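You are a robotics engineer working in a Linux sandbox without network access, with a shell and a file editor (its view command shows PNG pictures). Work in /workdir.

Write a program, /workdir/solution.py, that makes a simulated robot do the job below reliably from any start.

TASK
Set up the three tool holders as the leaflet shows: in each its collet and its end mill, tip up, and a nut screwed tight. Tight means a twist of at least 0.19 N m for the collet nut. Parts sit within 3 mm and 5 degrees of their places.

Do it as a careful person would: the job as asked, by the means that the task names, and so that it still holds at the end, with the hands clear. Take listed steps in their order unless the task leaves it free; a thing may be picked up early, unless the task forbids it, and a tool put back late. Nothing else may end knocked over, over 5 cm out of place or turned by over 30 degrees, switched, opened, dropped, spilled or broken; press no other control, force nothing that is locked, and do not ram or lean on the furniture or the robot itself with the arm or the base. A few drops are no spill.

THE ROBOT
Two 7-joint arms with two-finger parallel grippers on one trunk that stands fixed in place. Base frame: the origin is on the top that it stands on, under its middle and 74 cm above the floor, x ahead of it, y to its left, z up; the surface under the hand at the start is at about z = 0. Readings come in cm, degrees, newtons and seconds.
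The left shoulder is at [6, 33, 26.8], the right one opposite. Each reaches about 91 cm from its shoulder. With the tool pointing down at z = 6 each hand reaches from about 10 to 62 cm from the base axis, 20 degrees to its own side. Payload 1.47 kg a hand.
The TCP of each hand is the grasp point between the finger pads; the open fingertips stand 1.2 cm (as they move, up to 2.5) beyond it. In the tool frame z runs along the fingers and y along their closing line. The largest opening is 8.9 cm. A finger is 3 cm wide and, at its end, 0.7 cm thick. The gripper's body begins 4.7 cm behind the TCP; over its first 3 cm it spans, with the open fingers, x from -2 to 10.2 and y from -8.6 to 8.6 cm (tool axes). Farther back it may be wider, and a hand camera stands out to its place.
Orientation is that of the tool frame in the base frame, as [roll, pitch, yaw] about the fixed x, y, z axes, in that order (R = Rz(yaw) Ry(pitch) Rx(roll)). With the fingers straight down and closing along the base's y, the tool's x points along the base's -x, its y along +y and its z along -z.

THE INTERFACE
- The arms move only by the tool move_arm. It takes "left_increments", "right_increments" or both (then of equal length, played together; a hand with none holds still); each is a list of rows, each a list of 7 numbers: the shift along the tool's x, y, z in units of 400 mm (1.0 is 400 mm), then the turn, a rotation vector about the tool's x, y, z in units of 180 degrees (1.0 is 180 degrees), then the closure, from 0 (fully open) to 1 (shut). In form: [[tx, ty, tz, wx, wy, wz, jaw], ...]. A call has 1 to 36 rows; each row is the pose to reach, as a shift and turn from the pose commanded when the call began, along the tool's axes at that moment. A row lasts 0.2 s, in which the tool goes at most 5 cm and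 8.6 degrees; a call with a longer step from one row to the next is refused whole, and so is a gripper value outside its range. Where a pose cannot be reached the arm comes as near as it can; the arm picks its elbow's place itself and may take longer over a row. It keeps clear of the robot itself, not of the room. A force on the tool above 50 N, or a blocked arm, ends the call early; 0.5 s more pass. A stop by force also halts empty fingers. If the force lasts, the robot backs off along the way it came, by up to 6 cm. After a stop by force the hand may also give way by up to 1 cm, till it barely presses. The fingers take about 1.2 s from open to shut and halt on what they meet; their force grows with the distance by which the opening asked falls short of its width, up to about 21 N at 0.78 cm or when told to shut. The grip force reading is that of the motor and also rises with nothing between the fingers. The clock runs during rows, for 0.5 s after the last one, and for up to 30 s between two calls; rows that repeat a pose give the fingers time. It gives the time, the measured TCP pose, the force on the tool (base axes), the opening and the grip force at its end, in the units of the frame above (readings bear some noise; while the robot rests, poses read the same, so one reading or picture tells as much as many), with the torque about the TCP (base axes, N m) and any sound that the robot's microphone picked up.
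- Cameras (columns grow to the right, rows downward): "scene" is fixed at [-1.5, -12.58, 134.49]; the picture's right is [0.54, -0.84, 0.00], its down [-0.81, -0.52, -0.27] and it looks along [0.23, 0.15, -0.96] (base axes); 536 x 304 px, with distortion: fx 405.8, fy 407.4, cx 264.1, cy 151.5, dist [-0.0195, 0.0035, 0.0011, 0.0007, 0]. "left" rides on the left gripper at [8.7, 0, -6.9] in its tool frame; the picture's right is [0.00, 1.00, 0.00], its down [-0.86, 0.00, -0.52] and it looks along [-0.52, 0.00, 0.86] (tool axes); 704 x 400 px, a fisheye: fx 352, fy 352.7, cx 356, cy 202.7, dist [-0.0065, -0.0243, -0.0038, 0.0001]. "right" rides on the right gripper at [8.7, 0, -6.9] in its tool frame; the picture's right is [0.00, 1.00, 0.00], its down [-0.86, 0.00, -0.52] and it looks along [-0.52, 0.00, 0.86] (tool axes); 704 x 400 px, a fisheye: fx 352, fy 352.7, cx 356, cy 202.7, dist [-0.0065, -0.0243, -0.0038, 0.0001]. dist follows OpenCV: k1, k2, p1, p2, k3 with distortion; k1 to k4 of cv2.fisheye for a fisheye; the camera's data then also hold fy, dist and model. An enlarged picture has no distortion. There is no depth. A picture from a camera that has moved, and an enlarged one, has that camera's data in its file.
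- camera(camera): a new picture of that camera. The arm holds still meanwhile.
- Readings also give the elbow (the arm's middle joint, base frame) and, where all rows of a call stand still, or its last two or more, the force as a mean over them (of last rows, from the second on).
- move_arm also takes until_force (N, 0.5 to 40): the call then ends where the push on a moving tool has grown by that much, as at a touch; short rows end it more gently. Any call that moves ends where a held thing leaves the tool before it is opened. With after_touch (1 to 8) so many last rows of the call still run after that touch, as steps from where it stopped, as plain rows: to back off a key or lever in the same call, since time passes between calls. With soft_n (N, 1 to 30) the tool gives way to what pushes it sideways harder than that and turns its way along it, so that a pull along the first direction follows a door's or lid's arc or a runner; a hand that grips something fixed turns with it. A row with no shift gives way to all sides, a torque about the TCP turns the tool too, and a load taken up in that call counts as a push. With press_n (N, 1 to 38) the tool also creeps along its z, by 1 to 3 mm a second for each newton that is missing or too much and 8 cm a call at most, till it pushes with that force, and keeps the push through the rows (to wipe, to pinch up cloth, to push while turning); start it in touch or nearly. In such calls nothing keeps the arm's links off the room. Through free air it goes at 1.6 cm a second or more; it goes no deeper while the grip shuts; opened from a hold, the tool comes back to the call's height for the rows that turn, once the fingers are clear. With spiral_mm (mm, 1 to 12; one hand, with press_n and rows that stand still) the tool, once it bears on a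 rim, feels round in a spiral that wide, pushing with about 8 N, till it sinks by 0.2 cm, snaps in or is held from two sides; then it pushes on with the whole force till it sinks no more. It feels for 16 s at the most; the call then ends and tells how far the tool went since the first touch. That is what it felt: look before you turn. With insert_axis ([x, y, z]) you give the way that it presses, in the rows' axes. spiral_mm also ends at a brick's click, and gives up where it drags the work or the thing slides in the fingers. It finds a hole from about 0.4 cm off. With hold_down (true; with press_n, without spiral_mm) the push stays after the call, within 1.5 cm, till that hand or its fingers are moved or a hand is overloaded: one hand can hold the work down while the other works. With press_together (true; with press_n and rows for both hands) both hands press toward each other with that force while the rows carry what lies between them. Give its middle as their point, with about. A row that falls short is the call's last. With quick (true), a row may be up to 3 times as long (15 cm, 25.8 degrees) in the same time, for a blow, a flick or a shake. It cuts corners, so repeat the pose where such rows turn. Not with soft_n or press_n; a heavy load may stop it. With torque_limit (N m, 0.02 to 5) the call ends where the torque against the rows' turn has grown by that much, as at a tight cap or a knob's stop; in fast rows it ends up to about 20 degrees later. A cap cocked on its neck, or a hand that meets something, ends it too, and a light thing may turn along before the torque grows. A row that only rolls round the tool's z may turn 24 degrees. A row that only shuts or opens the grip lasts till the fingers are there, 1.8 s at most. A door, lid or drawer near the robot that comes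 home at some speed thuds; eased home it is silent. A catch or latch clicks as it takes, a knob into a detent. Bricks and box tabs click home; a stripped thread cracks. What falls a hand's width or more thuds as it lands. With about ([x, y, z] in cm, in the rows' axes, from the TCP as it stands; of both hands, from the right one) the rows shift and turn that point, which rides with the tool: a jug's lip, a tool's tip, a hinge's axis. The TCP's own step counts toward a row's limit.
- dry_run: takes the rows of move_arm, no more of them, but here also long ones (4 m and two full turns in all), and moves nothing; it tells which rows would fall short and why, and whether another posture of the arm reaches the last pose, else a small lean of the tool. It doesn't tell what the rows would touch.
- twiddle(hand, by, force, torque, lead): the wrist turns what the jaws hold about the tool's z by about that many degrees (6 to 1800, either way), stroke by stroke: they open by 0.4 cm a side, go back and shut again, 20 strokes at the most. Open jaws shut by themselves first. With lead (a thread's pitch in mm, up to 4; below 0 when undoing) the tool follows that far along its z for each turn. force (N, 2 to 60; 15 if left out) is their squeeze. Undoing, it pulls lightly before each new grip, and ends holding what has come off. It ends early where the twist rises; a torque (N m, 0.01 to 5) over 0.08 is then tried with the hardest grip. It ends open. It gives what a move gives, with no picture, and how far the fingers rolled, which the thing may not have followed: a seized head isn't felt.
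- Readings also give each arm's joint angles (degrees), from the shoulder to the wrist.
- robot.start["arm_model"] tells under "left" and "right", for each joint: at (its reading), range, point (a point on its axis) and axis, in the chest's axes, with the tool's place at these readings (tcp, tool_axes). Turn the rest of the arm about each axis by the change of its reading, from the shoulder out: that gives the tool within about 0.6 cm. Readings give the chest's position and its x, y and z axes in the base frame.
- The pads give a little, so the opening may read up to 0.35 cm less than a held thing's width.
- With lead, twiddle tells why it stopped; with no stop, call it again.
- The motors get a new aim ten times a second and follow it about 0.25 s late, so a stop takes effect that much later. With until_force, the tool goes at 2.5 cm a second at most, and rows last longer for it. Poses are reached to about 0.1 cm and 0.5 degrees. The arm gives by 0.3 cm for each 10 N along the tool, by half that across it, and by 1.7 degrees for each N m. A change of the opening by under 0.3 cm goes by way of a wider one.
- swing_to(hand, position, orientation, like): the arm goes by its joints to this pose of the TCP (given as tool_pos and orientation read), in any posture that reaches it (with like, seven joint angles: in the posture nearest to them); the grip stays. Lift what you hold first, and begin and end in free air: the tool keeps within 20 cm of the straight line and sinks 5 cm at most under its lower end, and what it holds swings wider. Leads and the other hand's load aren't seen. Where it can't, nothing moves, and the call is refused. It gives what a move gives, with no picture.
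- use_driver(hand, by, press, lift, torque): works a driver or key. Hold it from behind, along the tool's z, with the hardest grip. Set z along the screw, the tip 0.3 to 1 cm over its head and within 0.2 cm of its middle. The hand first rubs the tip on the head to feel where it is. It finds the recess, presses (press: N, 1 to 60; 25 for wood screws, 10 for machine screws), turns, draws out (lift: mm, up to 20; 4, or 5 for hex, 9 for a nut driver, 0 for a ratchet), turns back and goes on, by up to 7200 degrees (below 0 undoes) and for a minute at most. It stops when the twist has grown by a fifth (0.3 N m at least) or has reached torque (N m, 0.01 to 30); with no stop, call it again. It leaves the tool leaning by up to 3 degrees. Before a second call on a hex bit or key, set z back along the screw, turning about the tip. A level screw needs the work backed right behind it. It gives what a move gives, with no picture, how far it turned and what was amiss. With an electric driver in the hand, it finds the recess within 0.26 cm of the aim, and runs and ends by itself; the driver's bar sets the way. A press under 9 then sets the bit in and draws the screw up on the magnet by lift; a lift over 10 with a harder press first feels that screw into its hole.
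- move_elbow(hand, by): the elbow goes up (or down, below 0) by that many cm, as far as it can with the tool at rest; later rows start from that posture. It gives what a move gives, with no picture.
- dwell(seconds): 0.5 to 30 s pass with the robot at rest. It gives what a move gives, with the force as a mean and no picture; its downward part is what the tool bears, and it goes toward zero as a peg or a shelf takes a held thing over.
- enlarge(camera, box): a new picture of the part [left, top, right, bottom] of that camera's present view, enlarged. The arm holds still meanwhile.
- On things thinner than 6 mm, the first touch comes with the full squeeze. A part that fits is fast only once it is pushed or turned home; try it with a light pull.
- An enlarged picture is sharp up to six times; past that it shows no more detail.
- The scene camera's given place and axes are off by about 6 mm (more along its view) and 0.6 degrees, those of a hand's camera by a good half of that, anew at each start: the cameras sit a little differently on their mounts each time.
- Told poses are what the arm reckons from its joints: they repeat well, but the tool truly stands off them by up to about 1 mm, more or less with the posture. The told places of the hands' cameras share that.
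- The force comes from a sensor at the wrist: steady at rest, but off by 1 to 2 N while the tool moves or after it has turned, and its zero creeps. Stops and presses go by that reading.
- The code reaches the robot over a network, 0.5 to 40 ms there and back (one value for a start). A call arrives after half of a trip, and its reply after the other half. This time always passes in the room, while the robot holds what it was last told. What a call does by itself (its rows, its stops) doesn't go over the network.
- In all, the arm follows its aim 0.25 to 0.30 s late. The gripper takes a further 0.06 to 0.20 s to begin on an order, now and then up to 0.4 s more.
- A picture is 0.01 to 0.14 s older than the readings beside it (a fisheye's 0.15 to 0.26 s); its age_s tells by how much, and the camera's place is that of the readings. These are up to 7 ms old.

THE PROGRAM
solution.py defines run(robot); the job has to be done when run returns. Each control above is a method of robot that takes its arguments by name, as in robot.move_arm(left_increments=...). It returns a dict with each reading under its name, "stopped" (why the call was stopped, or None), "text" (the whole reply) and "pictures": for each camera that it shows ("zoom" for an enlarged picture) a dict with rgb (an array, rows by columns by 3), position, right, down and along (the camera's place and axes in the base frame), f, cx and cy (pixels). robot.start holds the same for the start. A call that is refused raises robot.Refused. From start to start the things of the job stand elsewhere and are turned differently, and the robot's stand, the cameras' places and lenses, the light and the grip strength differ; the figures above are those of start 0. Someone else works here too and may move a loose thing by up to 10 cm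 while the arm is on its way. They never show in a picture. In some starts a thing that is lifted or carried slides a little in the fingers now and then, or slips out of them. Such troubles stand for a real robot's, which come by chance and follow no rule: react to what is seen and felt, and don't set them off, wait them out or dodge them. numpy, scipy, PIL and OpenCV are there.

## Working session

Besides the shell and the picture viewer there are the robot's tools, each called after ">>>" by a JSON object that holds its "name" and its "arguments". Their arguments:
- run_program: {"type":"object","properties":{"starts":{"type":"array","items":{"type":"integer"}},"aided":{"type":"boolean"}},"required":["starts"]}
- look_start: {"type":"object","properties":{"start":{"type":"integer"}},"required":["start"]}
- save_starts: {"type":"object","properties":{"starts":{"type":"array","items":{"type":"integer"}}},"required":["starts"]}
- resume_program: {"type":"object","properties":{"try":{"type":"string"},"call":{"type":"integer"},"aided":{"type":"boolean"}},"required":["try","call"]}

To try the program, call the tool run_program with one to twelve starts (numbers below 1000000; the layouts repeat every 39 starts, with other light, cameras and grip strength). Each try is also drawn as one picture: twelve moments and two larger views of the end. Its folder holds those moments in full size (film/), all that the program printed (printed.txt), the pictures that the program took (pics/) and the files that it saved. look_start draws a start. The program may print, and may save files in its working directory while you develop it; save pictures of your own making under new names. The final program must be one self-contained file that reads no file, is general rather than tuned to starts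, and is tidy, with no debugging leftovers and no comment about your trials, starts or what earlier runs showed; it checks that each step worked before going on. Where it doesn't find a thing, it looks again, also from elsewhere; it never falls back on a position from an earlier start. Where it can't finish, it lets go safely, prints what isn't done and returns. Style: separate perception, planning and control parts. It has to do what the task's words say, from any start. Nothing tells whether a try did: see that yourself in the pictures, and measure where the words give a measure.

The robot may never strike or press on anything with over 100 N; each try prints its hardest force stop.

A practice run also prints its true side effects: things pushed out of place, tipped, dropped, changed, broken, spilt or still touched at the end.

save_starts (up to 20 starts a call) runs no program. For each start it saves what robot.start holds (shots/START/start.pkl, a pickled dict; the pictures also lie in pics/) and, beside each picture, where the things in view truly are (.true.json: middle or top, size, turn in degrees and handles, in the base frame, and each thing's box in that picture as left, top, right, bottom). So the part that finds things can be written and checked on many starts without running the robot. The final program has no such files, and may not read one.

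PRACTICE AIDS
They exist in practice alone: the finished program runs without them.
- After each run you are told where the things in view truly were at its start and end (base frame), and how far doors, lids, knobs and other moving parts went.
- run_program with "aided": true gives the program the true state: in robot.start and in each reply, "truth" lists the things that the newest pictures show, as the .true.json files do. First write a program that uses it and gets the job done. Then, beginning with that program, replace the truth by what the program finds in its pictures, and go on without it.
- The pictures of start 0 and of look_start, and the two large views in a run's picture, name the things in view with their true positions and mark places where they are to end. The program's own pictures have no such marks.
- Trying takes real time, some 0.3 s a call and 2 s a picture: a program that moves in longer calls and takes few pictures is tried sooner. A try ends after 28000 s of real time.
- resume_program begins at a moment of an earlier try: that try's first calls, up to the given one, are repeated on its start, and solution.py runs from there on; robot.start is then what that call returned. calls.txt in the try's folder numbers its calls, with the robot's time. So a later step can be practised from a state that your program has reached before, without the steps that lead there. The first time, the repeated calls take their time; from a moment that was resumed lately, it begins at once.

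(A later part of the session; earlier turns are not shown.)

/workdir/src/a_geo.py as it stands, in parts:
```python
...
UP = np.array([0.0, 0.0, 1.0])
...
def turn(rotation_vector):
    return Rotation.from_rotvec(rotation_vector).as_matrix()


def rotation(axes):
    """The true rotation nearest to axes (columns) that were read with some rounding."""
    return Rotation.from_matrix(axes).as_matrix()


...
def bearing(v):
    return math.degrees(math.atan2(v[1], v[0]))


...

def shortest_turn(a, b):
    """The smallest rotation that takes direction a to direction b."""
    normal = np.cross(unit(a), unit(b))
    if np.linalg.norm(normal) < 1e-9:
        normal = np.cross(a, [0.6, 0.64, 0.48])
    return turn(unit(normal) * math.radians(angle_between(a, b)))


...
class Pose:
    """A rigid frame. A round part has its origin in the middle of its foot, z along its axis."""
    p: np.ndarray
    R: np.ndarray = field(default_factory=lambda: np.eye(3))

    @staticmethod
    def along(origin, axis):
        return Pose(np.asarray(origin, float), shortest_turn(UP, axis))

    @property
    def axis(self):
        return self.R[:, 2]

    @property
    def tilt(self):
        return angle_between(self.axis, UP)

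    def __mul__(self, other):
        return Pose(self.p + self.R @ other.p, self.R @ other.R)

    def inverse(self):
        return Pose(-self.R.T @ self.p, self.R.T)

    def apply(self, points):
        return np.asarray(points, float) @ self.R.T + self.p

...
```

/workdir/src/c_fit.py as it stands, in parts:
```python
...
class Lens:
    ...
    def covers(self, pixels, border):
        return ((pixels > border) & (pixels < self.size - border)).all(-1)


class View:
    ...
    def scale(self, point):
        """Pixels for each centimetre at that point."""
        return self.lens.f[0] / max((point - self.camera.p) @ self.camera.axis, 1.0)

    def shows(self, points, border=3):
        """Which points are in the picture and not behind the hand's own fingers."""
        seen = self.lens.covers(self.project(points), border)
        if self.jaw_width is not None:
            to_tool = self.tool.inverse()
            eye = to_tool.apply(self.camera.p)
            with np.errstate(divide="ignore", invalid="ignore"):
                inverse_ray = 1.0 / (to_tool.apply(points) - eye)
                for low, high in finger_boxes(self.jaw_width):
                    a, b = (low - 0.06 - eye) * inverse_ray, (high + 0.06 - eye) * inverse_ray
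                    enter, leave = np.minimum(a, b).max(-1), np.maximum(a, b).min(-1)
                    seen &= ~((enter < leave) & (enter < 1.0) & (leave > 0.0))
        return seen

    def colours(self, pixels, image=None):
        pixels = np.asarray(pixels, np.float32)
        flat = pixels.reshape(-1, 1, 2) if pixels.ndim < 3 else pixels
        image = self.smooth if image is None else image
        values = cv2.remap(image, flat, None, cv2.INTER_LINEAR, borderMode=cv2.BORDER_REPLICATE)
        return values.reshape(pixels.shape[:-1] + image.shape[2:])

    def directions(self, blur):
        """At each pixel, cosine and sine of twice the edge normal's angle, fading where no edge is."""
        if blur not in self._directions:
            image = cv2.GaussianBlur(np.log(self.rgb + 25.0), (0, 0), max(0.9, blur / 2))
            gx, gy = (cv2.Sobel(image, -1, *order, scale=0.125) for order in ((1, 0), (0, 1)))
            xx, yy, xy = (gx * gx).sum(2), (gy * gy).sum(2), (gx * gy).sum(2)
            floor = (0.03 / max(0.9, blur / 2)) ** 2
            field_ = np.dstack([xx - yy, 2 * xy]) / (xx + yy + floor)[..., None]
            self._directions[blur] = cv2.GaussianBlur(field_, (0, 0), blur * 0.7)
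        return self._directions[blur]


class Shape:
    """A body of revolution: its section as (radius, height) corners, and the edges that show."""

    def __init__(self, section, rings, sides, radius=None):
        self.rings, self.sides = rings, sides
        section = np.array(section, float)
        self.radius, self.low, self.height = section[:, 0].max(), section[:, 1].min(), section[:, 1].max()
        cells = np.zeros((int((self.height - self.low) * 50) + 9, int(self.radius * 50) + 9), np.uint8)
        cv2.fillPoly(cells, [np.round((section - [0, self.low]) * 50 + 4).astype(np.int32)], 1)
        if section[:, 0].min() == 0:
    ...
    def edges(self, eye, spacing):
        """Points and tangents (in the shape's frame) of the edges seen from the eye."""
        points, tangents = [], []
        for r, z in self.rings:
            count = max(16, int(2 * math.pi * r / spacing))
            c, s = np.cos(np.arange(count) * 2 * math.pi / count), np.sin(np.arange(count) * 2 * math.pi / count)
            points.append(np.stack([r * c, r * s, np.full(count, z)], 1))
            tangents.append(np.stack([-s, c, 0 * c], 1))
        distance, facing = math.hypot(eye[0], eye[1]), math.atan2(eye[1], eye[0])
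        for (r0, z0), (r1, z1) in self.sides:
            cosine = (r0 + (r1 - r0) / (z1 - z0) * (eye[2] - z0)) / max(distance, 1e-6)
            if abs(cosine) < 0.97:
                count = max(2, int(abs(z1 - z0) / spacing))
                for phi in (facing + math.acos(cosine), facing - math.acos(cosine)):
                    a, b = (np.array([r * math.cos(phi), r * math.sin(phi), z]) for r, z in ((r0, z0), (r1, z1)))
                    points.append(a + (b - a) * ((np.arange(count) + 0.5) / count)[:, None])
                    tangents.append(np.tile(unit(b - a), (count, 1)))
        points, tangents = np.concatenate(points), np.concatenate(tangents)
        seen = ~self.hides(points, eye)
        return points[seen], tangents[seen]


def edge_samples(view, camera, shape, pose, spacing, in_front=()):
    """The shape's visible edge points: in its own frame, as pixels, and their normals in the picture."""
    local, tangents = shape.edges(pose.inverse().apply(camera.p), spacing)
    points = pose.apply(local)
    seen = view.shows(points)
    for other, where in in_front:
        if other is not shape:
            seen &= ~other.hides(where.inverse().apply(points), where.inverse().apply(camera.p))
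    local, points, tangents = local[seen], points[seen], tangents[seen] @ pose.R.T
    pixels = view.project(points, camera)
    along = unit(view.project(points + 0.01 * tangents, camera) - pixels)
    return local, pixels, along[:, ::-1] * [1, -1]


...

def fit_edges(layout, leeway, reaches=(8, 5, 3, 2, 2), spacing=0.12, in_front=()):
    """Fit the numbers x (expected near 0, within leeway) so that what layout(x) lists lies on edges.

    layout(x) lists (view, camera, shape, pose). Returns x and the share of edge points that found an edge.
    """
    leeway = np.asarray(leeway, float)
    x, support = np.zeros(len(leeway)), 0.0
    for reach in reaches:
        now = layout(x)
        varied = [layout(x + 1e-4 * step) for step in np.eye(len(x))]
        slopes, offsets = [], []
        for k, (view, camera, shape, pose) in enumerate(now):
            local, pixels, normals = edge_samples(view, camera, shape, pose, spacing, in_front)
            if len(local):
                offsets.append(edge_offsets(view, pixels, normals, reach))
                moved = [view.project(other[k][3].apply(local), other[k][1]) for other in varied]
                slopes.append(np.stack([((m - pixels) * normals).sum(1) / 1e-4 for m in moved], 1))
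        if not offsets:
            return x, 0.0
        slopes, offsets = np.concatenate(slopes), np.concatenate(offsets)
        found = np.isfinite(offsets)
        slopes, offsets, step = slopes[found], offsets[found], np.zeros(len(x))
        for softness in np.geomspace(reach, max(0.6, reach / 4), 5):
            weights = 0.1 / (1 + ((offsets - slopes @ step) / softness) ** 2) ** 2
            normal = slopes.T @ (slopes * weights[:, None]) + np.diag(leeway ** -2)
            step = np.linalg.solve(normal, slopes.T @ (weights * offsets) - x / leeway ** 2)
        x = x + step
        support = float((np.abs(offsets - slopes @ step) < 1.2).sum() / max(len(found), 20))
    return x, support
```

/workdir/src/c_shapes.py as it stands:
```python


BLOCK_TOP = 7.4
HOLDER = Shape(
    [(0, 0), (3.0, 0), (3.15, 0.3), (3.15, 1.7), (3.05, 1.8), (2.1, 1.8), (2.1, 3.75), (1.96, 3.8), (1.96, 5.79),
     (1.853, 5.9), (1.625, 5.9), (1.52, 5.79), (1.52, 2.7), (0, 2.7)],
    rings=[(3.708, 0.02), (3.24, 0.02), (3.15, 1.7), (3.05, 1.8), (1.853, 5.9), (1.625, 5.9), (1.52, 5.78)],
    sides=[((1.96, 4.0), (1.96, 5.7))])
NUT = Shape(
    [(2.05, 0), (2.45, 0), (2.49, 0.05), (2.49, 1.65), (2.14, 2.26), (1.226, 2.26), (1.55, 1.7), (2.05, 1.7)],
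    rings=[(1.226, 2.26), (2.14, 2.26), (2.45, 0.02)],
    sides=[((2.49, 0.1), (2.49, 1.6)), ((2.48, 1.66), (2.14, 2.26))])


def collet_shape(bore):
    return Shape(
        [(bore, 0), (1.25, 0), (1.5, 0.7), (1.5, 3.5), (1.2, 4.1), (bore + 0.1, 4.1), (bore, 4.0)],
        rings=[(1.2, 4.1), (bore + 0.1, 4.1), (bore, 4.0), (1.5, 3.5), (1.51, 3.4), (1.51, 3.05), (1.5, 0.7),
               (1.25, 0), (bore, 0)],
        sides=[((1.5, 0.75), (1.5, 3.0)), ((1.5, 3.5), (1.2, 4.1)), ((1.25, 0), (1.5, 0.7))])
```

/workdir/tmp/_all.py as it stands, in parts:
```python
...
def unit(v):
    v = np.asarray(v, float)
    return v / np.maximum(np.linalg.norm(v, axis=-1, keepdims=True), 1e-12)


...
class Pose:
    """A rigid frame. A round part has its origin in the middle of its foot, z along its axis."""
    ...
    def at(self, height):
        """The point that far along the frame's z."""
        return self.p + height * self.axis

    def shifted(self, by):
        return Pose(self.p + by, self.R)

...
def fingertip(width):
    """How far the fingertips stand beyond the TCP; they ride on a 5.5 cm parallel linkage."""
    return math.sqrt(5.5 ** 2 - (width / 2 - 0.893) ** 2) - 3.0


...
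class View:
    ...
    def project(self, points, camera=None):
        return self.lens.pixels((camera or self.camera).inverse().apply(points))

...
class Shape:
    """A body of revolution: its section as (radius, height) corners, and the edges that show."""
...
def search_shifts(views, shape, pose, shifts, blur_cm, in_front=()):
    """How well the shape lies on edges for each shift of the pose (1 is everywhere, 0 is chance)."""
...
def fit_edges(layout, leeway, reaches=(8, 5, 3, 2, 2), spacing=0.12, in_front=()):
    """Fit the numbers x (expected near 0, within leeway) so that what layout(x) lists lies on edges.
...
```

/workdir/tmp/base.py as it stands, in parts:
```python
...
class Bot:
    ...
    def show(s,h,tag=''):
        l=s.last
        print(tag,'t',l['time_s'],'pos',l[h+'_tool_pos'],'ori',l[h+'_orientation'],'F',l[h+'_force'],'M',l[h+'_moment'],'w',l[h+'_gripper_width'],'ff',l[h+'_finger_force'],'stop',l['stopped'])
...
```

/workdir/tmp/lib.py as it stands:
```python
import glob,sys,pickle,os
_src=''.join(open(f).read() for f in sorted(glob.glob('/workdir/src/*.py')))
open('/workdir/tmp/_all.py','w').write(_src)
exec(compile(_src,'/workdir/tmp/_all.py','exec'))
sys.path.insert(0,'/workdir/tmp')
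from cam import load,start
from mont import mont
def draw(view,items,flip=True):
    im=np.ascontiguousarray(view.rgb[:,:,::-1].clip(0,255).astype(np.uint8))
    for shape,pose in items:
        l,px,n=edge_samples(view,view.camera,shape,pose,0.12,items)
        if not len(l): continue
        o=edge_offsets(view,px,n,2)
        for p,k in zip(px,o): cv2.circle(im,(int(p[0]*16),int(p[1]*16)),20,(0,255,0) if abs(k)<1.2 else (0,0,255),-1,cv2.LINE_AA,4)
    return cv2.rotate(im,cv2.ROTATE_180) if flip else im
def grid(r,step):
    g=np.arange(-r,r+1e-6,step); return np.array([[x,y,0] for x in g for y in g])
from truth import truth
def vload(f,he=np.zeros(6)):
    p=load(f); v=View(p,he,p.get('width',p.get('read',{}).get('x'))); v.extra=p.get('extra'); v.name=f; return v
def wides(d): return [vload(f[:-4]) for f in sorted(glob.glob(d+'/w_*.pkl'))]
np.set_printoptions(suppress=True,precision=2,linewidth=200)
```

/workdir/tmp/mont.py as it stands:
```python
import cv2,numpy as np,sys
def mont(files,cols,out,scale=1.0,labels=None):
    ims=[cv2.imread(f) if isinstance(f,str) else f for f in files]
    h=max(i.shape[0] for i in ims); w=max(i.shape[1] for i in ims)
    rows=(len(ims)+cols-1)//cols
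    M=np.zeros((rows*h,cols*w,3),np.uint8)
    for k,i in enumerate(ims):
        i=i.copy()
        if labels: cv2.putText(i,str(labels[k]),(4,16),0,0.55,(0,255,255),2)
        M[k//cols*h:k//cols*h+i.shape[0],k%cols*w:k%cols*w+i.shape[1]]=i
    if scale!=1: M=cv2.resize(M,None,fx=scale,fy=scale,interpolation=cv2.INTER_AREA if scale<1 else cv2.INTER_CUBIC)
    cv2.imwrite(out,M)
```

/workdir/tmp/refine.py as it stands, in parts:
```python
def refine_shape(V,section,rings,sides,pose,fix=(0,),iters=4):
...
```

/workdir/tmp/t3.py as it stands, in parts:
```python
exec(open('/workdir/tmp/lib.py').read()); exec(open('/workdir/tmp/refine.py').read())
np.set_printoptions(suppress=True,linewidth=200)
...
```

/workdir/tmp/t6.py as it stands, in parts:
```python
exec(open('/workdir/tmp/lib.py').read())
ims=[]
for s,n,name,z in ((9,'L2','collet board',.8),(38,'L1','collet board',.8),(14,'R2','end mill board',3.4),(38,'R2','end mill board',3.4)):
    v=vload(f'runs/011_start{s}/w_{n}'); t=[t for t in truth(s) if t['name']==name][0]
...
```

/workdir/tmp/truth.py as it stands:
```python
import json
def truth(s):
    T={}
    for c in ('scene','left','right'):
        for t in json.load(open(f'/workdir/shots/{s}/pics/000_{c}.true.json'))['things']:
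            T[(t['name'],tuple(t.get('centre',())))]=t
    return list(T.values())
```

View /workdir/tmp/a.png

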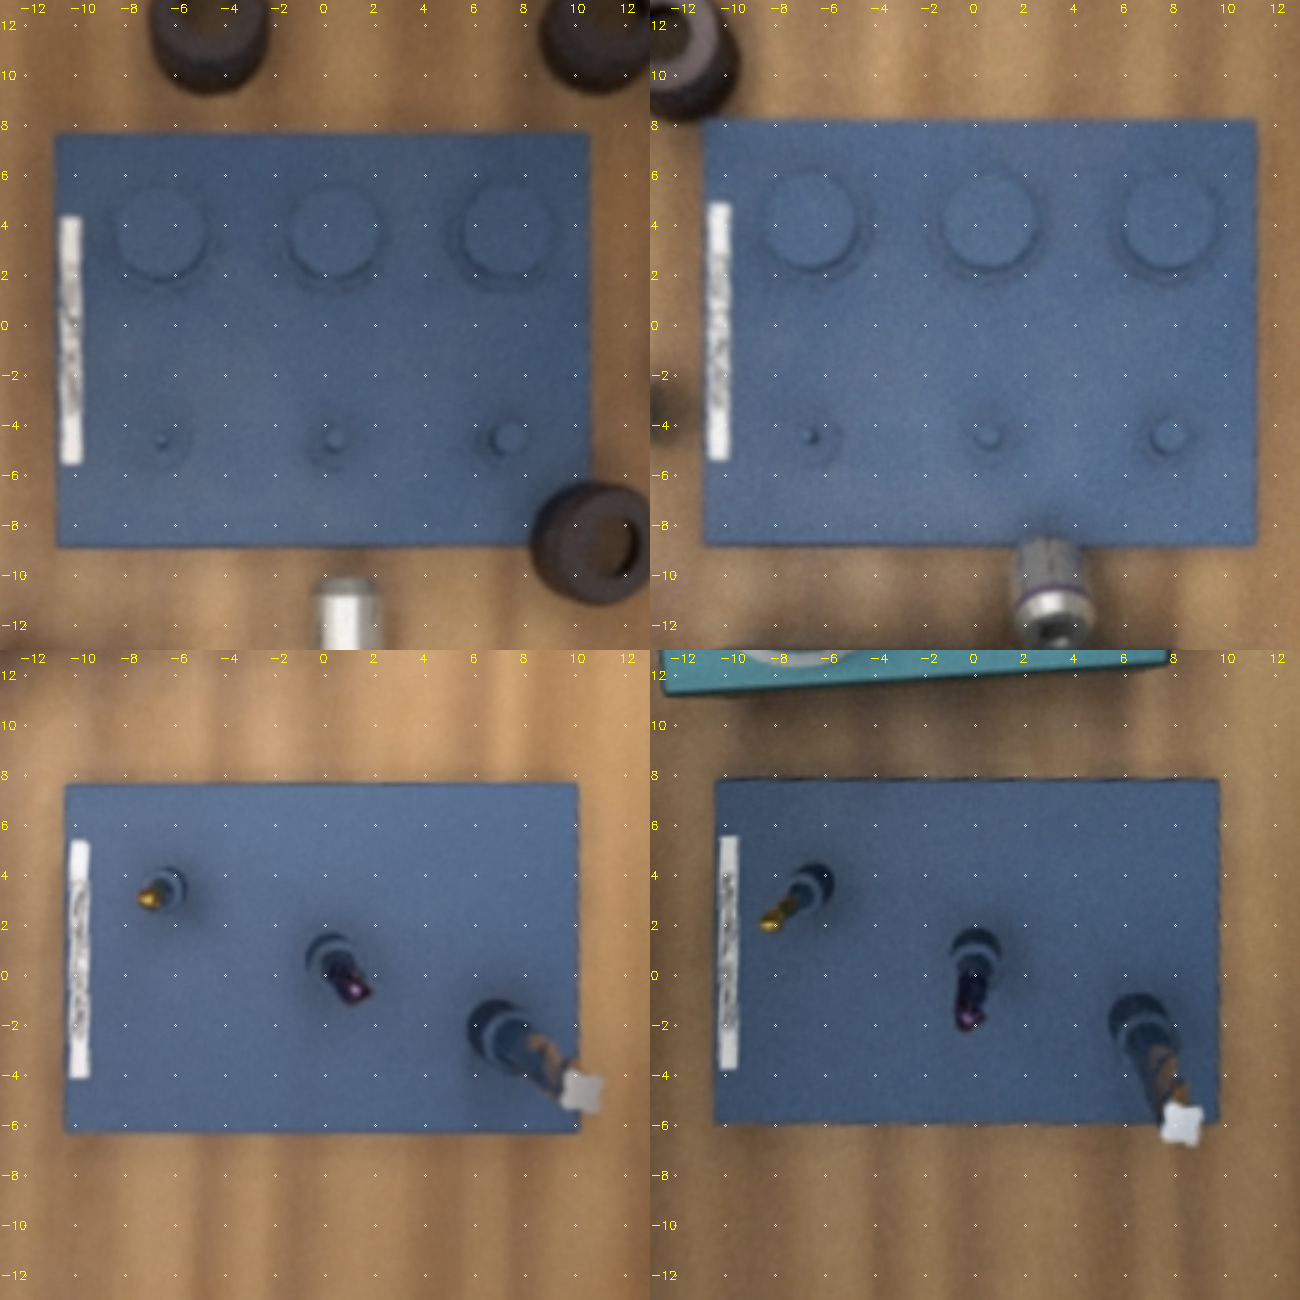

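```bash
cd /workdir; cat > tmp/t7.py <<'E'
exec(open('/workdir/tmp/lib.py').read()); exec(open('/workdir/tmp/refine.py').read())
he=np.array([-0.255,0.271,0.034,-0.002,0.002,0.003])
T={t['name']:t for t in truth(0)}
ims=[]
for k,(n,r,L) in enumerate((('small',.4,7.5),('medium',.6,8.3),('large',.8,9.2))):
    V=[vload(f'runs/008_start0/mill{k}_{j}',he) for j in range(3)]
    R=r+.45
    sec=[(0,0),(R,0),(R,2.6),(r+.1,2.6),(r+.1,1),(r,1),(r,L),(0,L)]
    fl=4.5
    S=Shape(sec,[(R,0),(R,2.6),(r+.1,2.6)],[((R,.1),(R,2.5)),((r,2.7),(r,4))])
    p=Pose(np.r_[T[n+' end mill']['centre'][:2],.8]); g=grid(.3,.03); p=p.shifted(g[search_shifts(V,S,p,g,.02).argmax()])
    x,s=fit_edges(lambda x:[(v,v.camera,S,p.shifted(x)) for v in V],[.2,.2,.01]); p=p.shifted(x); print(n,p.p,s)
    S,P=refine_shape(V,sec,[(R,0),(R,2.6),(r+.1,2.6)],[((R,.1),(R,2.5)),((r,2.7),(r,4))],p)
    for v,pp in list(zip(V,P))[:2]:
        im=draw(v,[(S,pp)],False)
        for z in np.arange(3,L+.01,.5):
            e=unit((v.camera.p-pp.p)*[1,1,0]); u=v.project(pp.at(z)+e*r); cv2.circle(im,tuple(u.round().astype(int).tolist()),2,(0,255,255),-1)
            if z%1==0: cv2.putText(im,str(z),(int(u[0])+50,int(u[1])+4),0,.5,(0,255,255))
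        ims.append(im[80:,150:554])
mont(ims,3,'tmp/a.png')
E
python3 tmp/t7.py
```

```text
small [ 26.75 -16.45   0.8 ] 0.4938875305623472
(0.893,0.132) 0.71/159 | (0.876,2.594) 0.67/229 | (0.531,2.692) 0.71/114
  side ((0.8500000000000001, 0.1), (0.8500000000000001, 2.5)) [-0.    0.02  0.04] 0.95
  side ((0.4, 2.7), (0.4, 4)) [-0.01  0.    0.  ] 0.99
  shifts [[0.001, -0.028, 0.006], [0.002, -0.001, -0.002], [0.011, 0.0, -0.007]]
medium [ 33.77 -19.44   0.8 ] 0.5107296137339056
(1.063,0.034) 0.65/177 | (1.075,2.605) 0.67/265 | (0.697,2.620) 0.65/141
  side ((1.05, 0.1), (1.05, 2.5)) [0.   0.01 0.04] 0.92
  side ((0.6, 2.7), (0.6, 4)) [-0.01  0.    0.03] 1.0
  shifts [[-0.011, -0.039, -0.001], [-0.009, 0.006, 0.003], [0.029, 0.007, -0.007]]
large [ 40.73 -22.43   0.8 ] 0.4622823984526112
(1.291,0.123) 0.89/219 | (1.290,2.640) 0.73/307 | (0.930,2.697) 0.99/186
  side ((1.25, 0.1), (1.25, 2.5)) [0.01 0.04 0.05] 1.0
  side ((0.8, 2.7), (0.8, 4)) [-0.01 -0.    0.  ] 1.0
  shifts [[0.013, -0.014, 0.019], [-0.006, 0.01, -0.002], [0.067, 0.05, -0.038]]
```

View /workdir/tmp/a.png

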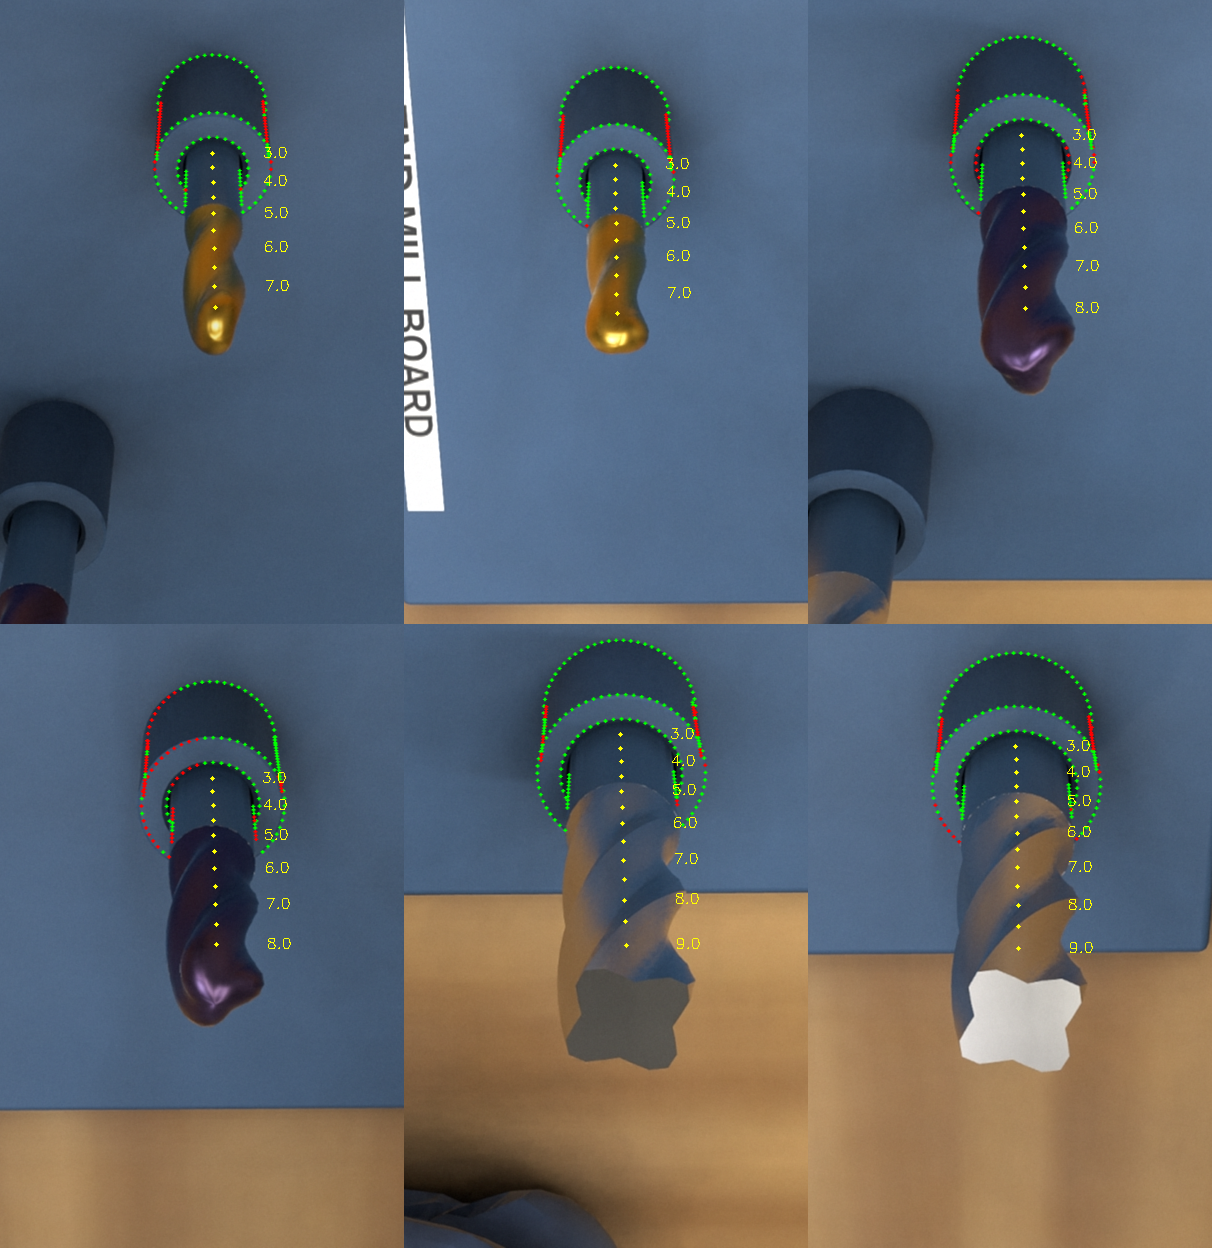

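```bash
cd /workdir; cat > src/b_dims.py <<'E'


class Box:
    """A box between two corners of its own frame."""

    def __init__(self, low, high):
        self.low, self.high = np.array(low, float), np.array(high, float)

    def hides(self, points, eye):
        """Which points (in the box's frame) it hides from the eye."""
        with np.errstate(divide="ignore", invalid="ignore"):
            a, b = (self.low - eye) / (points - eye), (self.high - eye) / (points - eye)
        enter, leave = np.minimum(a, b).max(-1), np.maximum(a, b).min(-1)
        return (enter < leave) & (enter < 1.0) & (leave > 0.0)


class Shape:
    """A body of revolution: its section as (radius, height) corners, and the edges that show."""

    def __init__(self, section, rings, sides):
        self.section, self.rings, self.sides = np.array(section, float), rings, sides
        self.radius, self.height = self.section.max(0)
        cells = np.zeros((int(self.height * 50) + 9, int(self.radius * 50) + 9), np.uint8)
        cv2.fillPoly(cells, [np.round(self.section * 50 + 4).astype(np.int32)], 1)
        cells[:, :4] = cells[:, 4:5]
        self._solid = cv2.erode(cells, np.ones((3, 3), np.uint8)) > 0

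    def span(self, axis):
        """How far the body reaches down and up from its origin when its axis points that way."""
        aside, along = self.section[:, 0] * math.hypot(axis[0], axis[1]), self.section[:, 1] * axis[2]
        return (along - aside).min(), (along + aside).max()

    def hides(self, points, eye):
        """Which points (in the shape's frame) the body hides from the eye."""
        rays = unit(eye - points)
        reach = math.hypot(2 * self.radius, self.height)
        start = np.maximum((([0, 0, self.height / 2] - points) * rays).sum(1) - reach / 2, 0.0)
        steps = start[:, None] + np.linspace(0.04, 1.0, 40) ** 2 * reach + 0.02
        probe = points[:, None] + rays[:, None] * steps[..., None]
        row = np.clip(np.round(probe[..., 2] * 50 + 4), 0, self._solid.shape[0] - 1)
        column = np.clip(np.round(np.hypot(probe[..., 0], probe[..., 1]) * 50 + 4), 0, self._solid.shape[1] - 1)
        return self._solid[row.astype(int), column.astype(int)].any(1)

    def edges(self, eye, spacing):
        """Points and tangents (in the shape's frame) of the edges seen from the eye."""
        points, tangents = [], []
        for r, z in self.rings:
            points.append(circle(r, z, max(16, int(2 * math.pi * r / spacing))))
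            tangents.append(np.cross(UP, points[-1]) / r)
        distance, facing = math.hypot(eye[0], eye[1]), math.atan2(eye[1], eye[0])
        for (r0, z0), (r1, z1) in self.sides:
            cosine = (r0 + (r1 - r0) / (z1 - z0) * (eye[2] - z0)) / max(distance, 1e-6)
            if abs(cosine) < 0.97:
                count = max(2, int(abs(z1 - z0) / spacing))
                for phi in (facing + math.acos(cosine), facing - math.acos(cosine)):
                    a, b = (np.array([r * math.cos(phi), r * math.sin(phi), z]) for r, z in ((r0, z0), (r1, z1)))
                    points.append(a + (b - a) * ((np.arange(count) + 0.5) / count)[:, None])
                    tangents.append(np.tile(unit(b - a), (count, 1)))
        points, tangents = np.concatenate(points), np.concatenate(tangents)
        seen = ~self.hides(points, eye)
        return points[seen], tangents[seen]


# ======================================================================================
# What is known beforehand: the make of the hand and of the things of the job
# ======================================================================================

CAMERA_MOUNT = Pose(np.array([8.666, 0.0, -6.885]), rotation([[0, -0.856, -0.517], [1, 0, 0], [0, -0.517, 0.856]]))
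FULL_OPENING = 8.88


def fingertip(width):
    """How far the fingertips stand beyond the TCP; they ride on a 5.5 cm parallel linkage."""
    return math.sqrt(5.5 ** 2 - (width / 2 - 0.893) ** 2) - 3.0


def finger_boxes(width):
    """Pads, their backs and the knuckles, in the tool frame."""
    tip, boxes = fingertip(width) + 0.06, []
    for half, inner, outer, back, front in ((1.66, -0.06, 0.76, 4.1, 0.0), (0.96, 0.7, 1.4, 4.3, 0.7),
                                            (1.56, 0.45, 2.15, 5.7, 4.0)):
        for side in (-1, 1):
            y = sorted([side * (width / 2 + inner), side * (width / 2 + outer)])
            boxes.append(Box([-half, y[0], tip - back], [half, y[1], tip - front]))
    return boxes


@dataclass(frozen=True, eq=False)
class Kind:
    """A sort of part. Heights are along its axis from its foot; seat and mouth are above the block's top."""
    sort: str
    size: str
    shape: Shape
    barrel: tuple   # the straight stretch that the fingers can hold
    seat: float     # where its foot ends up
    mouth: float    # where its foot enters the holder's stack

    @property
    def name(self):
        return f"{self.size} {self.sort}".strip()


def collet_shape(bore):
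    return Shape(
        [(bore, 0), (1.25, 0), (1.5, 0.7), (1.5, 3.5), (1.2, 4.1), (bore + 0.1, 4.1), (bore, 4.0)],
        rings=[(1.2, 4.1), (bore + 0.1, 4.1), (bore, 4.0), (1.5, 3.5), (1.51, 3.4), (1.51, 3.05), (1.5, 0.7),
               (1.25, 0), (bore, 0)],
        sides=[((1.5, 0.75), (1.5, 3.0)), ((1.5, 3.5), (1.2, 4.1)), ((1.25, 0), (1.5, 0.7))])


def mill_shape(radius, length):
    return Shape([(0, 0), (radius, 0), (radius, length), (0, length)],
                 rings=[(radius, 0), (radius, FLUTES_BEGIN)], sides=[((radius, 0.1), (radius, FLUTES_BEGIN))])


def socket_shape(radius, length):
    """An end mill that stands in its socket on the board."""
    outer, inner = radius + 0.48, radius + 0.11
    return Shape([(0, 0), (outer, 0), (outer, 2.62), (inner, 2.62), (inner, 2), (radius, 2), (radius, length), (0, length)],
                 rings=[(outer, 0.05), (outer, 2.62), (inner, 2.64), (radius, FLUTES_BEGIN)],
                 sides=[((outer, 0.1), (outer, 2.5)), ((radius, 2.7), (radius, FLUTES_BEGIN))])


SIZES = ("small", "medium", "large")
MILL_SIZES = dict(small=(0.4, 7.5), medium=(0.6, 8.3), large=(0.8, 9.2))
FLUTES_BEGIN = 4.7
COLLETS = {size: Kind("collet", size, collet_shape(radius + 0.015), (0.7, 3.5), 2.9, 5.9)
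           for size, (radius, _) in MILL_SIZES.items()}
MILLS = {size: Kind("end mill", size, mill_shape(radius, length), (0.2, length - 0.4), 2.9, 7.0)
         for size, (radius, length) in MILL_SIZES.items()}
SOCKETS = {size: socket_shape(*MILL_SIZES[size]) for size in SIZES}
NUT = Kind("nut", "", Shape(
    [(2.05, 0), (2.45, 0), (2.49, 0.05), (2.49, 1.65), (2.14, 2.26), (1.226, 2.26), (1.55, 1.7), (2.05, 1.7)],
    rings=[(1.226, 2.26), (2.14, 2.26), (2.45, 0.02), (2.05, 0)],
    sides=[((2.49, 0.1), (2.49, 1.6)), ((2.48, 1.66), (2.14, 2.26))]), (0.05, 1.65), 4.75, 5.9)
NUT_ON_THREAD, THREAD_PITCH_MM = 5.37, 1.5
HOLDER = Shape(
    [(0, 0), (3.0, 0), (3.15, 0.3), (3.15, 1.7), (3.05, 1.8), (2.1, 1.8), (2.1, 3.75), (1.96, 3.8), (1.96, 5.79),
     (1.853, 5.9), (1.625, 5.9), (1.52, 5.79), (1.52, 2.7), (0, 2.7)],
    rings=[(3.708, 0.02), (3.24, 0.02), (3.15, 1.7), (3.05, 1.8), (1.853, 5.9), (1.625, 5.9), (1.52, 5.78)],
    sides=[((1.96, 4.0), (1.96, 5.7))])

BLOCK_TOP, BLOCK_HALF = 7.4, (13.0, 9.0)
BLOCK = Box([-13.0, -9.0, -BLOCK_TOP], [13.0, 9.0, -0.1])
HOLDER_SITES = np.array([[8.4, -4.3, 0], [-8.4, -4.3, 0], [0, 4.95, 0]])
CLAMP_SCREWS_OUT = 1.1   # they stand out of the block's -y side
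BOARD_TOP, COLLET_BOARD_HALF, MILL_BOARD_HALF = 0.8, (11.0, 8.5), (11.0, 7.5)
BOARD_LABEL = np.array([[-10.2, y, 0] for y in range(-4, 5)])
SOCKET_SITES = dict(small=(-6.6, 3.0, 0), medium=(0.4, 0.0, 0), large=(7.4, -3.0, 0))
PEGS = [((x, -4.2, 0), radius, 1.8) for x, radius in ((-6.6, 0.4), (0.4, 0.6), (7.4, 0.8))] \
    + [((x, 4.2, 0), 1.95, 1.5) for x in (-6.6, 0.4, 7.4)]   # place, radius, top

# Tints are log(red / green) and log(blue / green).
WOOD, TEAL, BLUE, OTHER, UNSEEN = range(5)
SURFACE_TINTS = np.array([[0.28, -0.39], [-0.37, 0.04], [-0.23, 0.24]])
SIZE_TINTS = dict(small=(0.22, -0.6), medium=(0.17, 0.26), large=(0.02, -0.02))
E
rm src/c_shapes.py
python3 - <<'E'
s=open('/workdir/src/a_geo.py').read()
s=s.replace('''def shortest_turn(a, b):''','''def circle(radius, z, count):
    angles = np.arange(count) * 2 * math.pi / count
    return np.stack([radius * np.cos(angles), radius * np.sin(angles), np.full(count, float(z))], 1)


def level_shifts(reach, step):
    """Level shifts on a grid, out to this distance."""
    ticks = np.arange(-round(reach / step), round(reach / step) + 1) * step
    return np.array([(x, y, 0.0) for x in ticks for y in ticks if math.hypot(x, y) <= reach + step / 2])


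def shortest_turn(a, b):''',1)
s=s.replace('''    @property
    def axis(self):''','''    @staticmethod
    def level(origin, yaw):
        return Pose(np.asarray(origin, float), turn(UP * math.radians(yaw)))

    @property
    def yaw(self):
        return bearing(self.R[:, 0])

    @property
    def axis(self):''',1)
open('/workdir/src/a_geo.py','w').write(s)
s=open('/workdir/src/c_fit.py').read()
i=s.index('class Shape:'); j=s.index('def edge_samples')
s=s[:i]+s[j:]
i=s.index('            with np.errstate(divide'); j=s.index('        return seen\n')
s=s[:i]+'''            for box in finger_boxes(self.jaw_width):
                seen &= ~box.hides(local, eye)
'''+s[j:]
s=s.replace("            eye = to_tool.apply(self.camera.p)\n","            local, eye = to_tool.apply(points), to_tool.apply(self.camera.p)\n")
s=s.replace('''    seen = view.shows(points)
    for other, where in in_front:
        if other is not shape:
            seen &= ~other.hides(where.inverse().apply(points), where.inverse().apply(camera.p))
''','''    seen = view.shows(points, in_front)
''')
s=s.replace('''    def shows(self, points, border=3):
        """Which points are in the picture and not behind the hand's own fingers."""
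        seen = self.lens.covers(self.project(points), border)
''','''    def shows(self, points, in_front=(), border=3):
        """Which points are in the picture, behind neither the hand's fingers nor a (body, pose) in front."""
        seen = self.lens.covers(self.project(points), border)
        for body, pose in in_front:
            seen &= ~body.hides(pose.inverse().apply(points), pose.inverse().apply(self.camera.p))
''')
s=s.replace('''    def directions(self, blur):''','''    def tint(self, points):
        """The usual tint at these points."""
        logs = np.log(self.colours(self.project(points)) + 4)
        return np.median(logs[:, [0, 2]] - logs[:, 1:2], axis=0)

    def directions(self, blur):''')
open('/workdir/src/c_fit.py','w').write(s)
E
cat > src/d_parts.py <<'E'


# ======================================================================================
# Perception: parts and holders
# ======================================================================================

@dataclass(frozen=True, eq=False)
class Part:
    """A part as it was seen. Match tells how well its edges fitted (1 is everywhere, 0 is chance)."""
    kind: Kind
    pose: Pose
    match: float
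    in_socket: bool = False

    @property
    def shape(self):
        return SOCKETS[self.kind.size] if self.in_socket else self.kind.shape

    @property
    def middle(self):
        return self.pose.at(self.kind.shape.height / 2)


def match(views, shape, pose, in_front=()):
    return float(search_shifts(views, shape, pose, np.zeros((1, 3)), 0.0, in_front)[0])


def best_shift(views, shape, pose, shifts, blur_cm, in_front=()):
    """The best of the shifted poses, and its score."""
    scores = search_shifts(views, shape, pose, shifts, blur_cm, in_front)
    return pose.shifted(shifts[scores.argmax()]), float(scores.max())


def refine(views, shape, pose, leeway, in_front=(), reach_cm=0.12):
    """The pose that fits the edges best. Leeway: cm along the base's x, y and z, then degrees of tilt."""
    def placed(x):
        middle = pose.at(shape.height / 2) + x[:3]
        turned = pose.R @ turn([x[3], x[4], 0])
        return Pose(middle - turned[:, 2] * shape.height / 2, turned)

    reach = max(4.0, reach_cm * views[-1].scale(pose.p))
    leeway = np.r_[leeway[:3], np.radians([leeway[3]] * 2)]
    x = fit_edges(lambda x: [(view, view.camera, shape, placed(x)) for view in views], leeway,
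                  np.geomspace(reach, 2, 6), in_front)
    return placed(x)


def size_misfit(view, points):
    """How far the tint at these points is from the colour of each size."""
    tint = view.tint(points)
    return {size: float(np.linalg.norm(tint - SIZE_TINTS[size])) for size in SIZES}


def which_collet(views, pose, in_front=()):
    """Tells a collet's size by its bore and by the colour of its band."""
    worth = {size: match(views, COLLETS[size].shape, pose, in_front) for size in SIZES}
    band = pose.apply(circle(1.52, 3.22, 90))
    for view in views:
        seen = view.shows(band, in_front) & ((unit(view.camera.p - band) * unit(band - pose.at(3.22))).sum(1) > 0.25)
        if seen.sum() > 8:
            for size, misfit in size_misfit(view, band[seen]).items():
                worth[size] -= 0.3 * misfit / len(views)
    return COLLETS[max(worth, key=worth.get)]


def leaning(degrees, count):
    return list(circle(math.sin(math.radians(degrees)), math.cos(math.radians(degrees)), count))


def resting(view, shape, axis, spot, floor):
    """The pose of a body that rests on the floor with this axis, its middle in line with the spot."""
    below, _ = shape.span(axis)
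    z = floor - below + axis[2] * shape.height / 2
    middle = spot + (view.camera.p - spot) * (z - spot[2]) / (view.camera.p[2] - spot[2])
    return Pose.along(middle - axis * shape.height / 2, axis)


def recognise(view, spot, floor, kinds, in_front=()):
    """The part of one of the kinds that best explains the edges round the spot."""
    shifts, best = level_shifts(2.4, 0.13), None
    for axes in ([UP], leaning(15, 8), leaning(32, 10) + leaning(50, 14) + leaning(90, 24) + [-UP]):
        trials = kinds if len(axes) == 1 else [kind for kind in kinds if kind.sort != "collet"] \
            + [kind for kind in kinds if kind.sort == "collet"][:1]
        guesses = [(kind, *best_shift([view], kind.shape, resting(view, kind.shape, axis, spot, floor), shifts, 0.07, in_front))
                   for kind in trials for axis in axes]
        for kind, pose, _ in sorted(guesses, key=lambda guess: -guess[2])[:4]:
            pose = refine([view], kind.shape, pose, (0.5, 0.5, 0.5, 12), in_front, 0.25)
            kind = which_collet([view], pose, in_front) if kind.sort == "collet" else kind
            pose = refine([view], kind.shape, pose, (0.3, 0.3, 0.4, 6), in_front)
            part = Part(kind, pose, match([view], kind.shape, pose, in_front))
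            best = part if best is None or part.match > best.match else best
        if best.match > SURE_MATCH:
            break
    return best

SURE_MATCH=0.6
E
python3 - <<'E'
s=open('/workdir/src/c_fit.py').read()
s=s.replace('''def fit_edges(layout, leeway, reaches=(8, 5, 3, 2, 2), spacing=0.12, in_front=()):
    """Fit the numbers x (expected near 0, within leeway) so that what layout(x) lists lies on edges.

    layout(x) lists (view, camera, shape, pose). Returns x and the share of edge points that found an edge.
    """
    leeway = np.asarray(leeway, float)
    x, support = np.zeros(len(leeway)), 0.0
''','''def fit_edges(layout, leeway, reaches, in_front=()):
    """Fits numbers x (near 0, within leeway) so that each (view, camera, shape, pose) in layout(x) lies on edges."""
    leeway = np.asarray(leeway, float)
    x = np.zeros(len(leeway))
''').replace("shape, pose, spacing, in_front)\n            if len(local):","shape, pose, 0.12, in_front)\n            if len(local):").replace("            return x, 0.0\n","            break\n").replace('''        support = float((np.abs(offsets - slopes @ step) < 1.2).sum() / max(len(found), 20))
    return x, support''','    return x')
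open('/workdir/src/c_fit.py','w').write(s)
s=open('/workdir/tmp/lib.py').read()
s=s.replace("l,px,n=edge_samples(view,view.camera,shape,pose,0.12,items)","l,px,n=edge_samples(view,view.camera,shape,pose,0.12,[i for i in items if i[0] is not shape])")
open('/workdir/tmp/lib.py','w').write(s)
E
cat > tmp/t8.py <<'E'
exec(open('/workdir/tmp/lib.py').read())
import time
for s in (9,34,38,14):
    b=[t for t in truth(s) if t['name']=='setting block'][0]; bp=Pose.level([*b['centre'][:2],7.4],b['yaw']); bp=bp*Pose(np.array([0,.55,0]))
    for f in sorted(glob.glob(f'runs/011_start{s}/z_*.pkl')):
        v=vload(f[:-4]); t=v.extra
        if 'mill' in t['name']: continue
        t0=time.time(); c=np.array(t['centre'])+np.r_[np.random.uniform(-1,1,2),0]
        p=recognise(v,c,.2,[NUT,*[COLLETS[k] for k in('medium','small','large')]],[(BLOCK,bp)])
        band=p.pose.apply(circle(1.52,3.22,90)); seen=((unit(v.camera.p-band)*unit(band-p.pose.at(3.22))).sum(1)>.25)
        print(s,f[-10:-4],t['name'],t['tilt'],'->',p.kind.name,round(p.pose.tilt),'m %.2f'%p.match,p.middle-t['centre'],'%.1fs'%(time.time()-t0),v.tint(band[seen]) if p.kind.sort=='collet' and seen.any() else '')
E
python3 tmp/t8.py
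```

```text
9 z_L1_3 medium collet 0 -> medium collet 0 m 0.71 [-0.05 -0.15 -0.86] 0.3s [0.31 0.14]
9 z_L1_5 large collet 90 -> large collet 90 m 0.58 [-0.09 -0.21 -0.71] 1.4s [ 0.02 -0.01]
9 z_L1_8 collet nut 13 -> nut 13 m 0.79 [-0.23 -0.26 -0.54] 0.3s 
9 z_L2_1 small collet 0 -> small collet 0 m 0.65 [-0.05 -0.17 -0.89] 0.2s [ 0.31 -0.91]
9 z_L2_3 medium collet 0 -> medium collet 0 m 0.73 [ 0.02 -0.19 -0.89] 0.3s [0.3  0.13]
9 z_L2_5 large collet 90 -> nut 92 m 0.49 [-1.88  1.84  1.09] 1.3s 
9 z_L2_8 collet nut 13 -> nut 13 m 0.84 [-0.17 -0.19 -0.54] 0.5s 
9 z_L2_9 collet nut 0 -> nut 1 m 0.82 [-0.14 -0.46 -0.42] 0.2s 
9 z_L3_1 small collet 0 -> small collet 0 m 0.67 [ 0.01 -0.13 -0.88] 0.2s [ 0.31 -0.92]
9 z_L3_7 collet nut 0 -> nut 1 m 0.83 [-0.18 -0.22 -0.53] 0.2s 
9 z_L3_9 collet nut 0 -> nut 1 m 0.90 [-0.07 -0.29 -0.55] 0.2s 
34 z_L1_1 small collet 0 -> small collet 0 m 0.67 [ 0.06  0.48 -0.82] 0.2s [ 0.32 -0.93]
34 z_L1_7 collet nut 3 -> nut 3 m 0.95 [ 0.05  0.45 -0.58] 0.2s 
34 z_L1_9 collet nut 0 -> nut 1 m 0.84 [-0.06  0.42 -0.45] 0.3s 
34 z_L2_1 small collet 0 -> small collet 0 m 0.62 [ 0.09  0.48 -0.81] 0.2s [ 0.31 -0.79]
34 z_L2_3 medium collet 90 -> medium collet 90 m 0.62 [ 0.07  0.51 -0.89] 1.4s [0.2  0.27]
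34 z_L2_5 large collet 90 -> large collet 90 m 0.54 [ 0.15  0.48 -0.88] 1.4s [ 0.01 -0.02]
34 z_L2_7 collet nut 3 -> nut 2 m 0.97 [ 0.07  0.49 -0.54] 0.3s 
34 z_L2_8 collet nut 14 -> nut 15 m 0.77 [ 0.02  0.43 -0.54] 0.5s 
34 z_L2_9 collet nut 0 -> nut 0 m 0.86 [-0.01  0.5  -0.45] 0.2s 
34 z_L3_3 medium collet 90 -> medium collet 90 m 0.51 [-0.11  0.45 -0.59] 1.3s [0.2  0.26]
34 z_L3_5 large collet 90 -> large collet 95 m 0.40 [ 1.87 -0.04  0.59] 1.4s [ 0.03 -0.06]
34 z_L3_8 collet nut 14 -> nut 14 m 0.83 [ 0.11  0.49 -0.51] 0.2s 
38 z_L0_3 medium collet 46 -> medium collet 46 m 0.72 [ 0.13 -0.25  0.45] 1.1s [0.16 0.33]
38 z_L0_5 large collet 0 -> large collet 0 m 0.67 [ 0.14 -0.29  0.49] 0.3s [ 0.12 -0.1 ]
38 z_L0_7 collet nut 0 -> nut 1 m 0.88 [ 0.26 -0.35  0.73] 0.3s 
38 z_L0_9 collet nut 0 -> nut 1 m 0.85 [ 0.09 -0.3   0.85] 0.2s 
38 z_L1_1 small collet 90 -> small collet 90 m 0.49 [ 0.05 -0.25  0.34] 1.4s [ 0.23 -0.83]
38 z_L1_3 medium collet 46 -> medium collet 46 m 0.70 [ 0.07 -0.31  0.6 ] 1.3s [0.2  0.32]
38 z_L1_7 collet nut 0 -> nut 0 m 0.90 [ 0.18 -0.28  0.64] 0.3s 
38 z_L2_8 collet nut 0 -> nut 0 m 0.86 [ 0.12 -0.28  0.63] 0.2s 
38 z_R0_5 large collet 0 -> large collet 0 m 0.65 [-0.36  0.17 -0.16] 0.3s [ 0.1  -0.11]
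38 z_R0_9 collet nut 0 -> nut 1 m 0.88 [-0.46  0.11  0.02] 0.3s 
14 z_L1_1 small collet 0 -> small collet 0 m 0.75 [-0.05  0.73  0.08] 0.2s [ 0.23 -0.49]
14 z_L1_3 medium collet 0 -> medium collet 0 m 0.72 [-0.1   0.6   0.04] 0.3s [0.24 0.2 ]
14 z_L1_8 collet nut 3 -> nut 3 m 0.88 [-0.11  0.61  0.27] 0.3s 
14 z_L1_9 collet nut 0 -> nut 0 m 0.88 [0.04 0.65 0.39] 0.3s 
14 z_L2_3 medium collet 0 -> medium collet 0 m 0.71 [-0.12  0.58  0.01] 0.3s [0.23 0.22]
14 z_L2_5 large collet 0 -> large collet 0 m 0.70 [-0.08  0.58  0.01] 0.3s [ 0.02 -0.01]
14 z_L2_7 collet nut 0 -> nut 1 m 0.89 [-0.11  0.52  0.37] 0.3s 
14 z_L2_8 collet nut 3 -> nut 2 m 0.94 [-0.15  0.67  0.27] 0.2s 
14 z_L2_9 collet nut 0 -> nut 0 m 0.96 [-0.03  0.71  0.32] 0.2s 
14 z_L3_7 collet nut 0 -> nut 0 m 0.89 [-0.18  0.62  0.27] 0.2s 
```

```bash
cd /workdir; cat > tmp/t9.py <<'E'
exec(open('/workdir/tmp/lib.py').read())
ims=[]
for s,n in ((9,'z_L2_5'),(34,'z_L3_5'),(34,'z_L3_3'),(38,'z_L1_1')):
    v=vload(f'runs/011_start{s}/{n}'); t=v.extra; c=np.array(t['centre'])
    k=COLLETS[t['name'].split()[0]]
    G=[(best_shift([v],k.shape,resting(v,k.shape,a,c,0.),level_shifts(2.4,.13),.07),a) for a in leaning(90,24)]
    G.sort(key=lambda g:-g[0][1]); print([(round(g[0][1],2),round(bearing(g[1]))) for g in G[:6]])
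    for g in G[:3]:
        p=refine([v],k.shape,g[0][0],(.5,.5,.5,12),(),.25); p=refine([v],k.shape,p,(.3,.3,.4,6)); print('  ',round(match([v],k.shape,p),2),p.at(2.05)-c,p.axis)
        im=draw(v,[(k.shape,p)],False); u=v.project(c).astype(int); ims.append(im[max(0,u[1]-200):u[1]+200,max(0,u[0]-200):u[0]+200])
mont(ims,3,'tmp/a.png')
E
python3 tmp/t9.py
```

```text
[(0.37, 0), (0.36, 180), (0.28, 15), (0.26, -165), (0.26, -15), (0.25, 165)]
   0.34 [0.   0.3  1.18] [1.   0.01 0.05]
   0.26 [0.06 0.23 0.19] [-1.   -0.02 -0.06]
   0.19 [ 0.17  0.06 -0.7 ] [0.97 0.23 0.07]
[(0.4, 180), (0.38, 0), (0.3, -165), (0.26, 165), (0.25, -150), (0.24, 15)]
   0.4 [ 1.97 -0.02 -0.24] [-1.   -0.01 -0.08]
   0.38 [-2.21 -0.1  -0.41] [ 1.    0.01 -0.01]
   0.23 [0.83 0.15 0.24] [-0.97 -0.23 -0.01]
[(0.31, 0), (0.29, 180), (0.26, -15), (0.26, 15), (0.26, -165), (0.22, 90)]
   0.32 [-1.56  0.29  0.28] [ 1.   -0.    0.02]
   0.23 [ 0.78 -0.02 -0.64] [-1.   -0.07 -0.03]
   0.17 [ 0.3   0.49 -0.14] [ 0.97 -0.23 -0.02]
[(0.39, 180), (0.32, -90), (0.27, -105), (0.26, -75), (0.25, 90), (0.24, 0)]
   0.49 [ 0.05 -0.25  0.34] [-1.    0.03  0.  ]
   0.28 [-0.18  0.44 -0.25] [-0.02 -1.   -0.04]
   0.19 [ 0.12  0.33 -0.26] [-0.25 -0.97 -0.01]
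```

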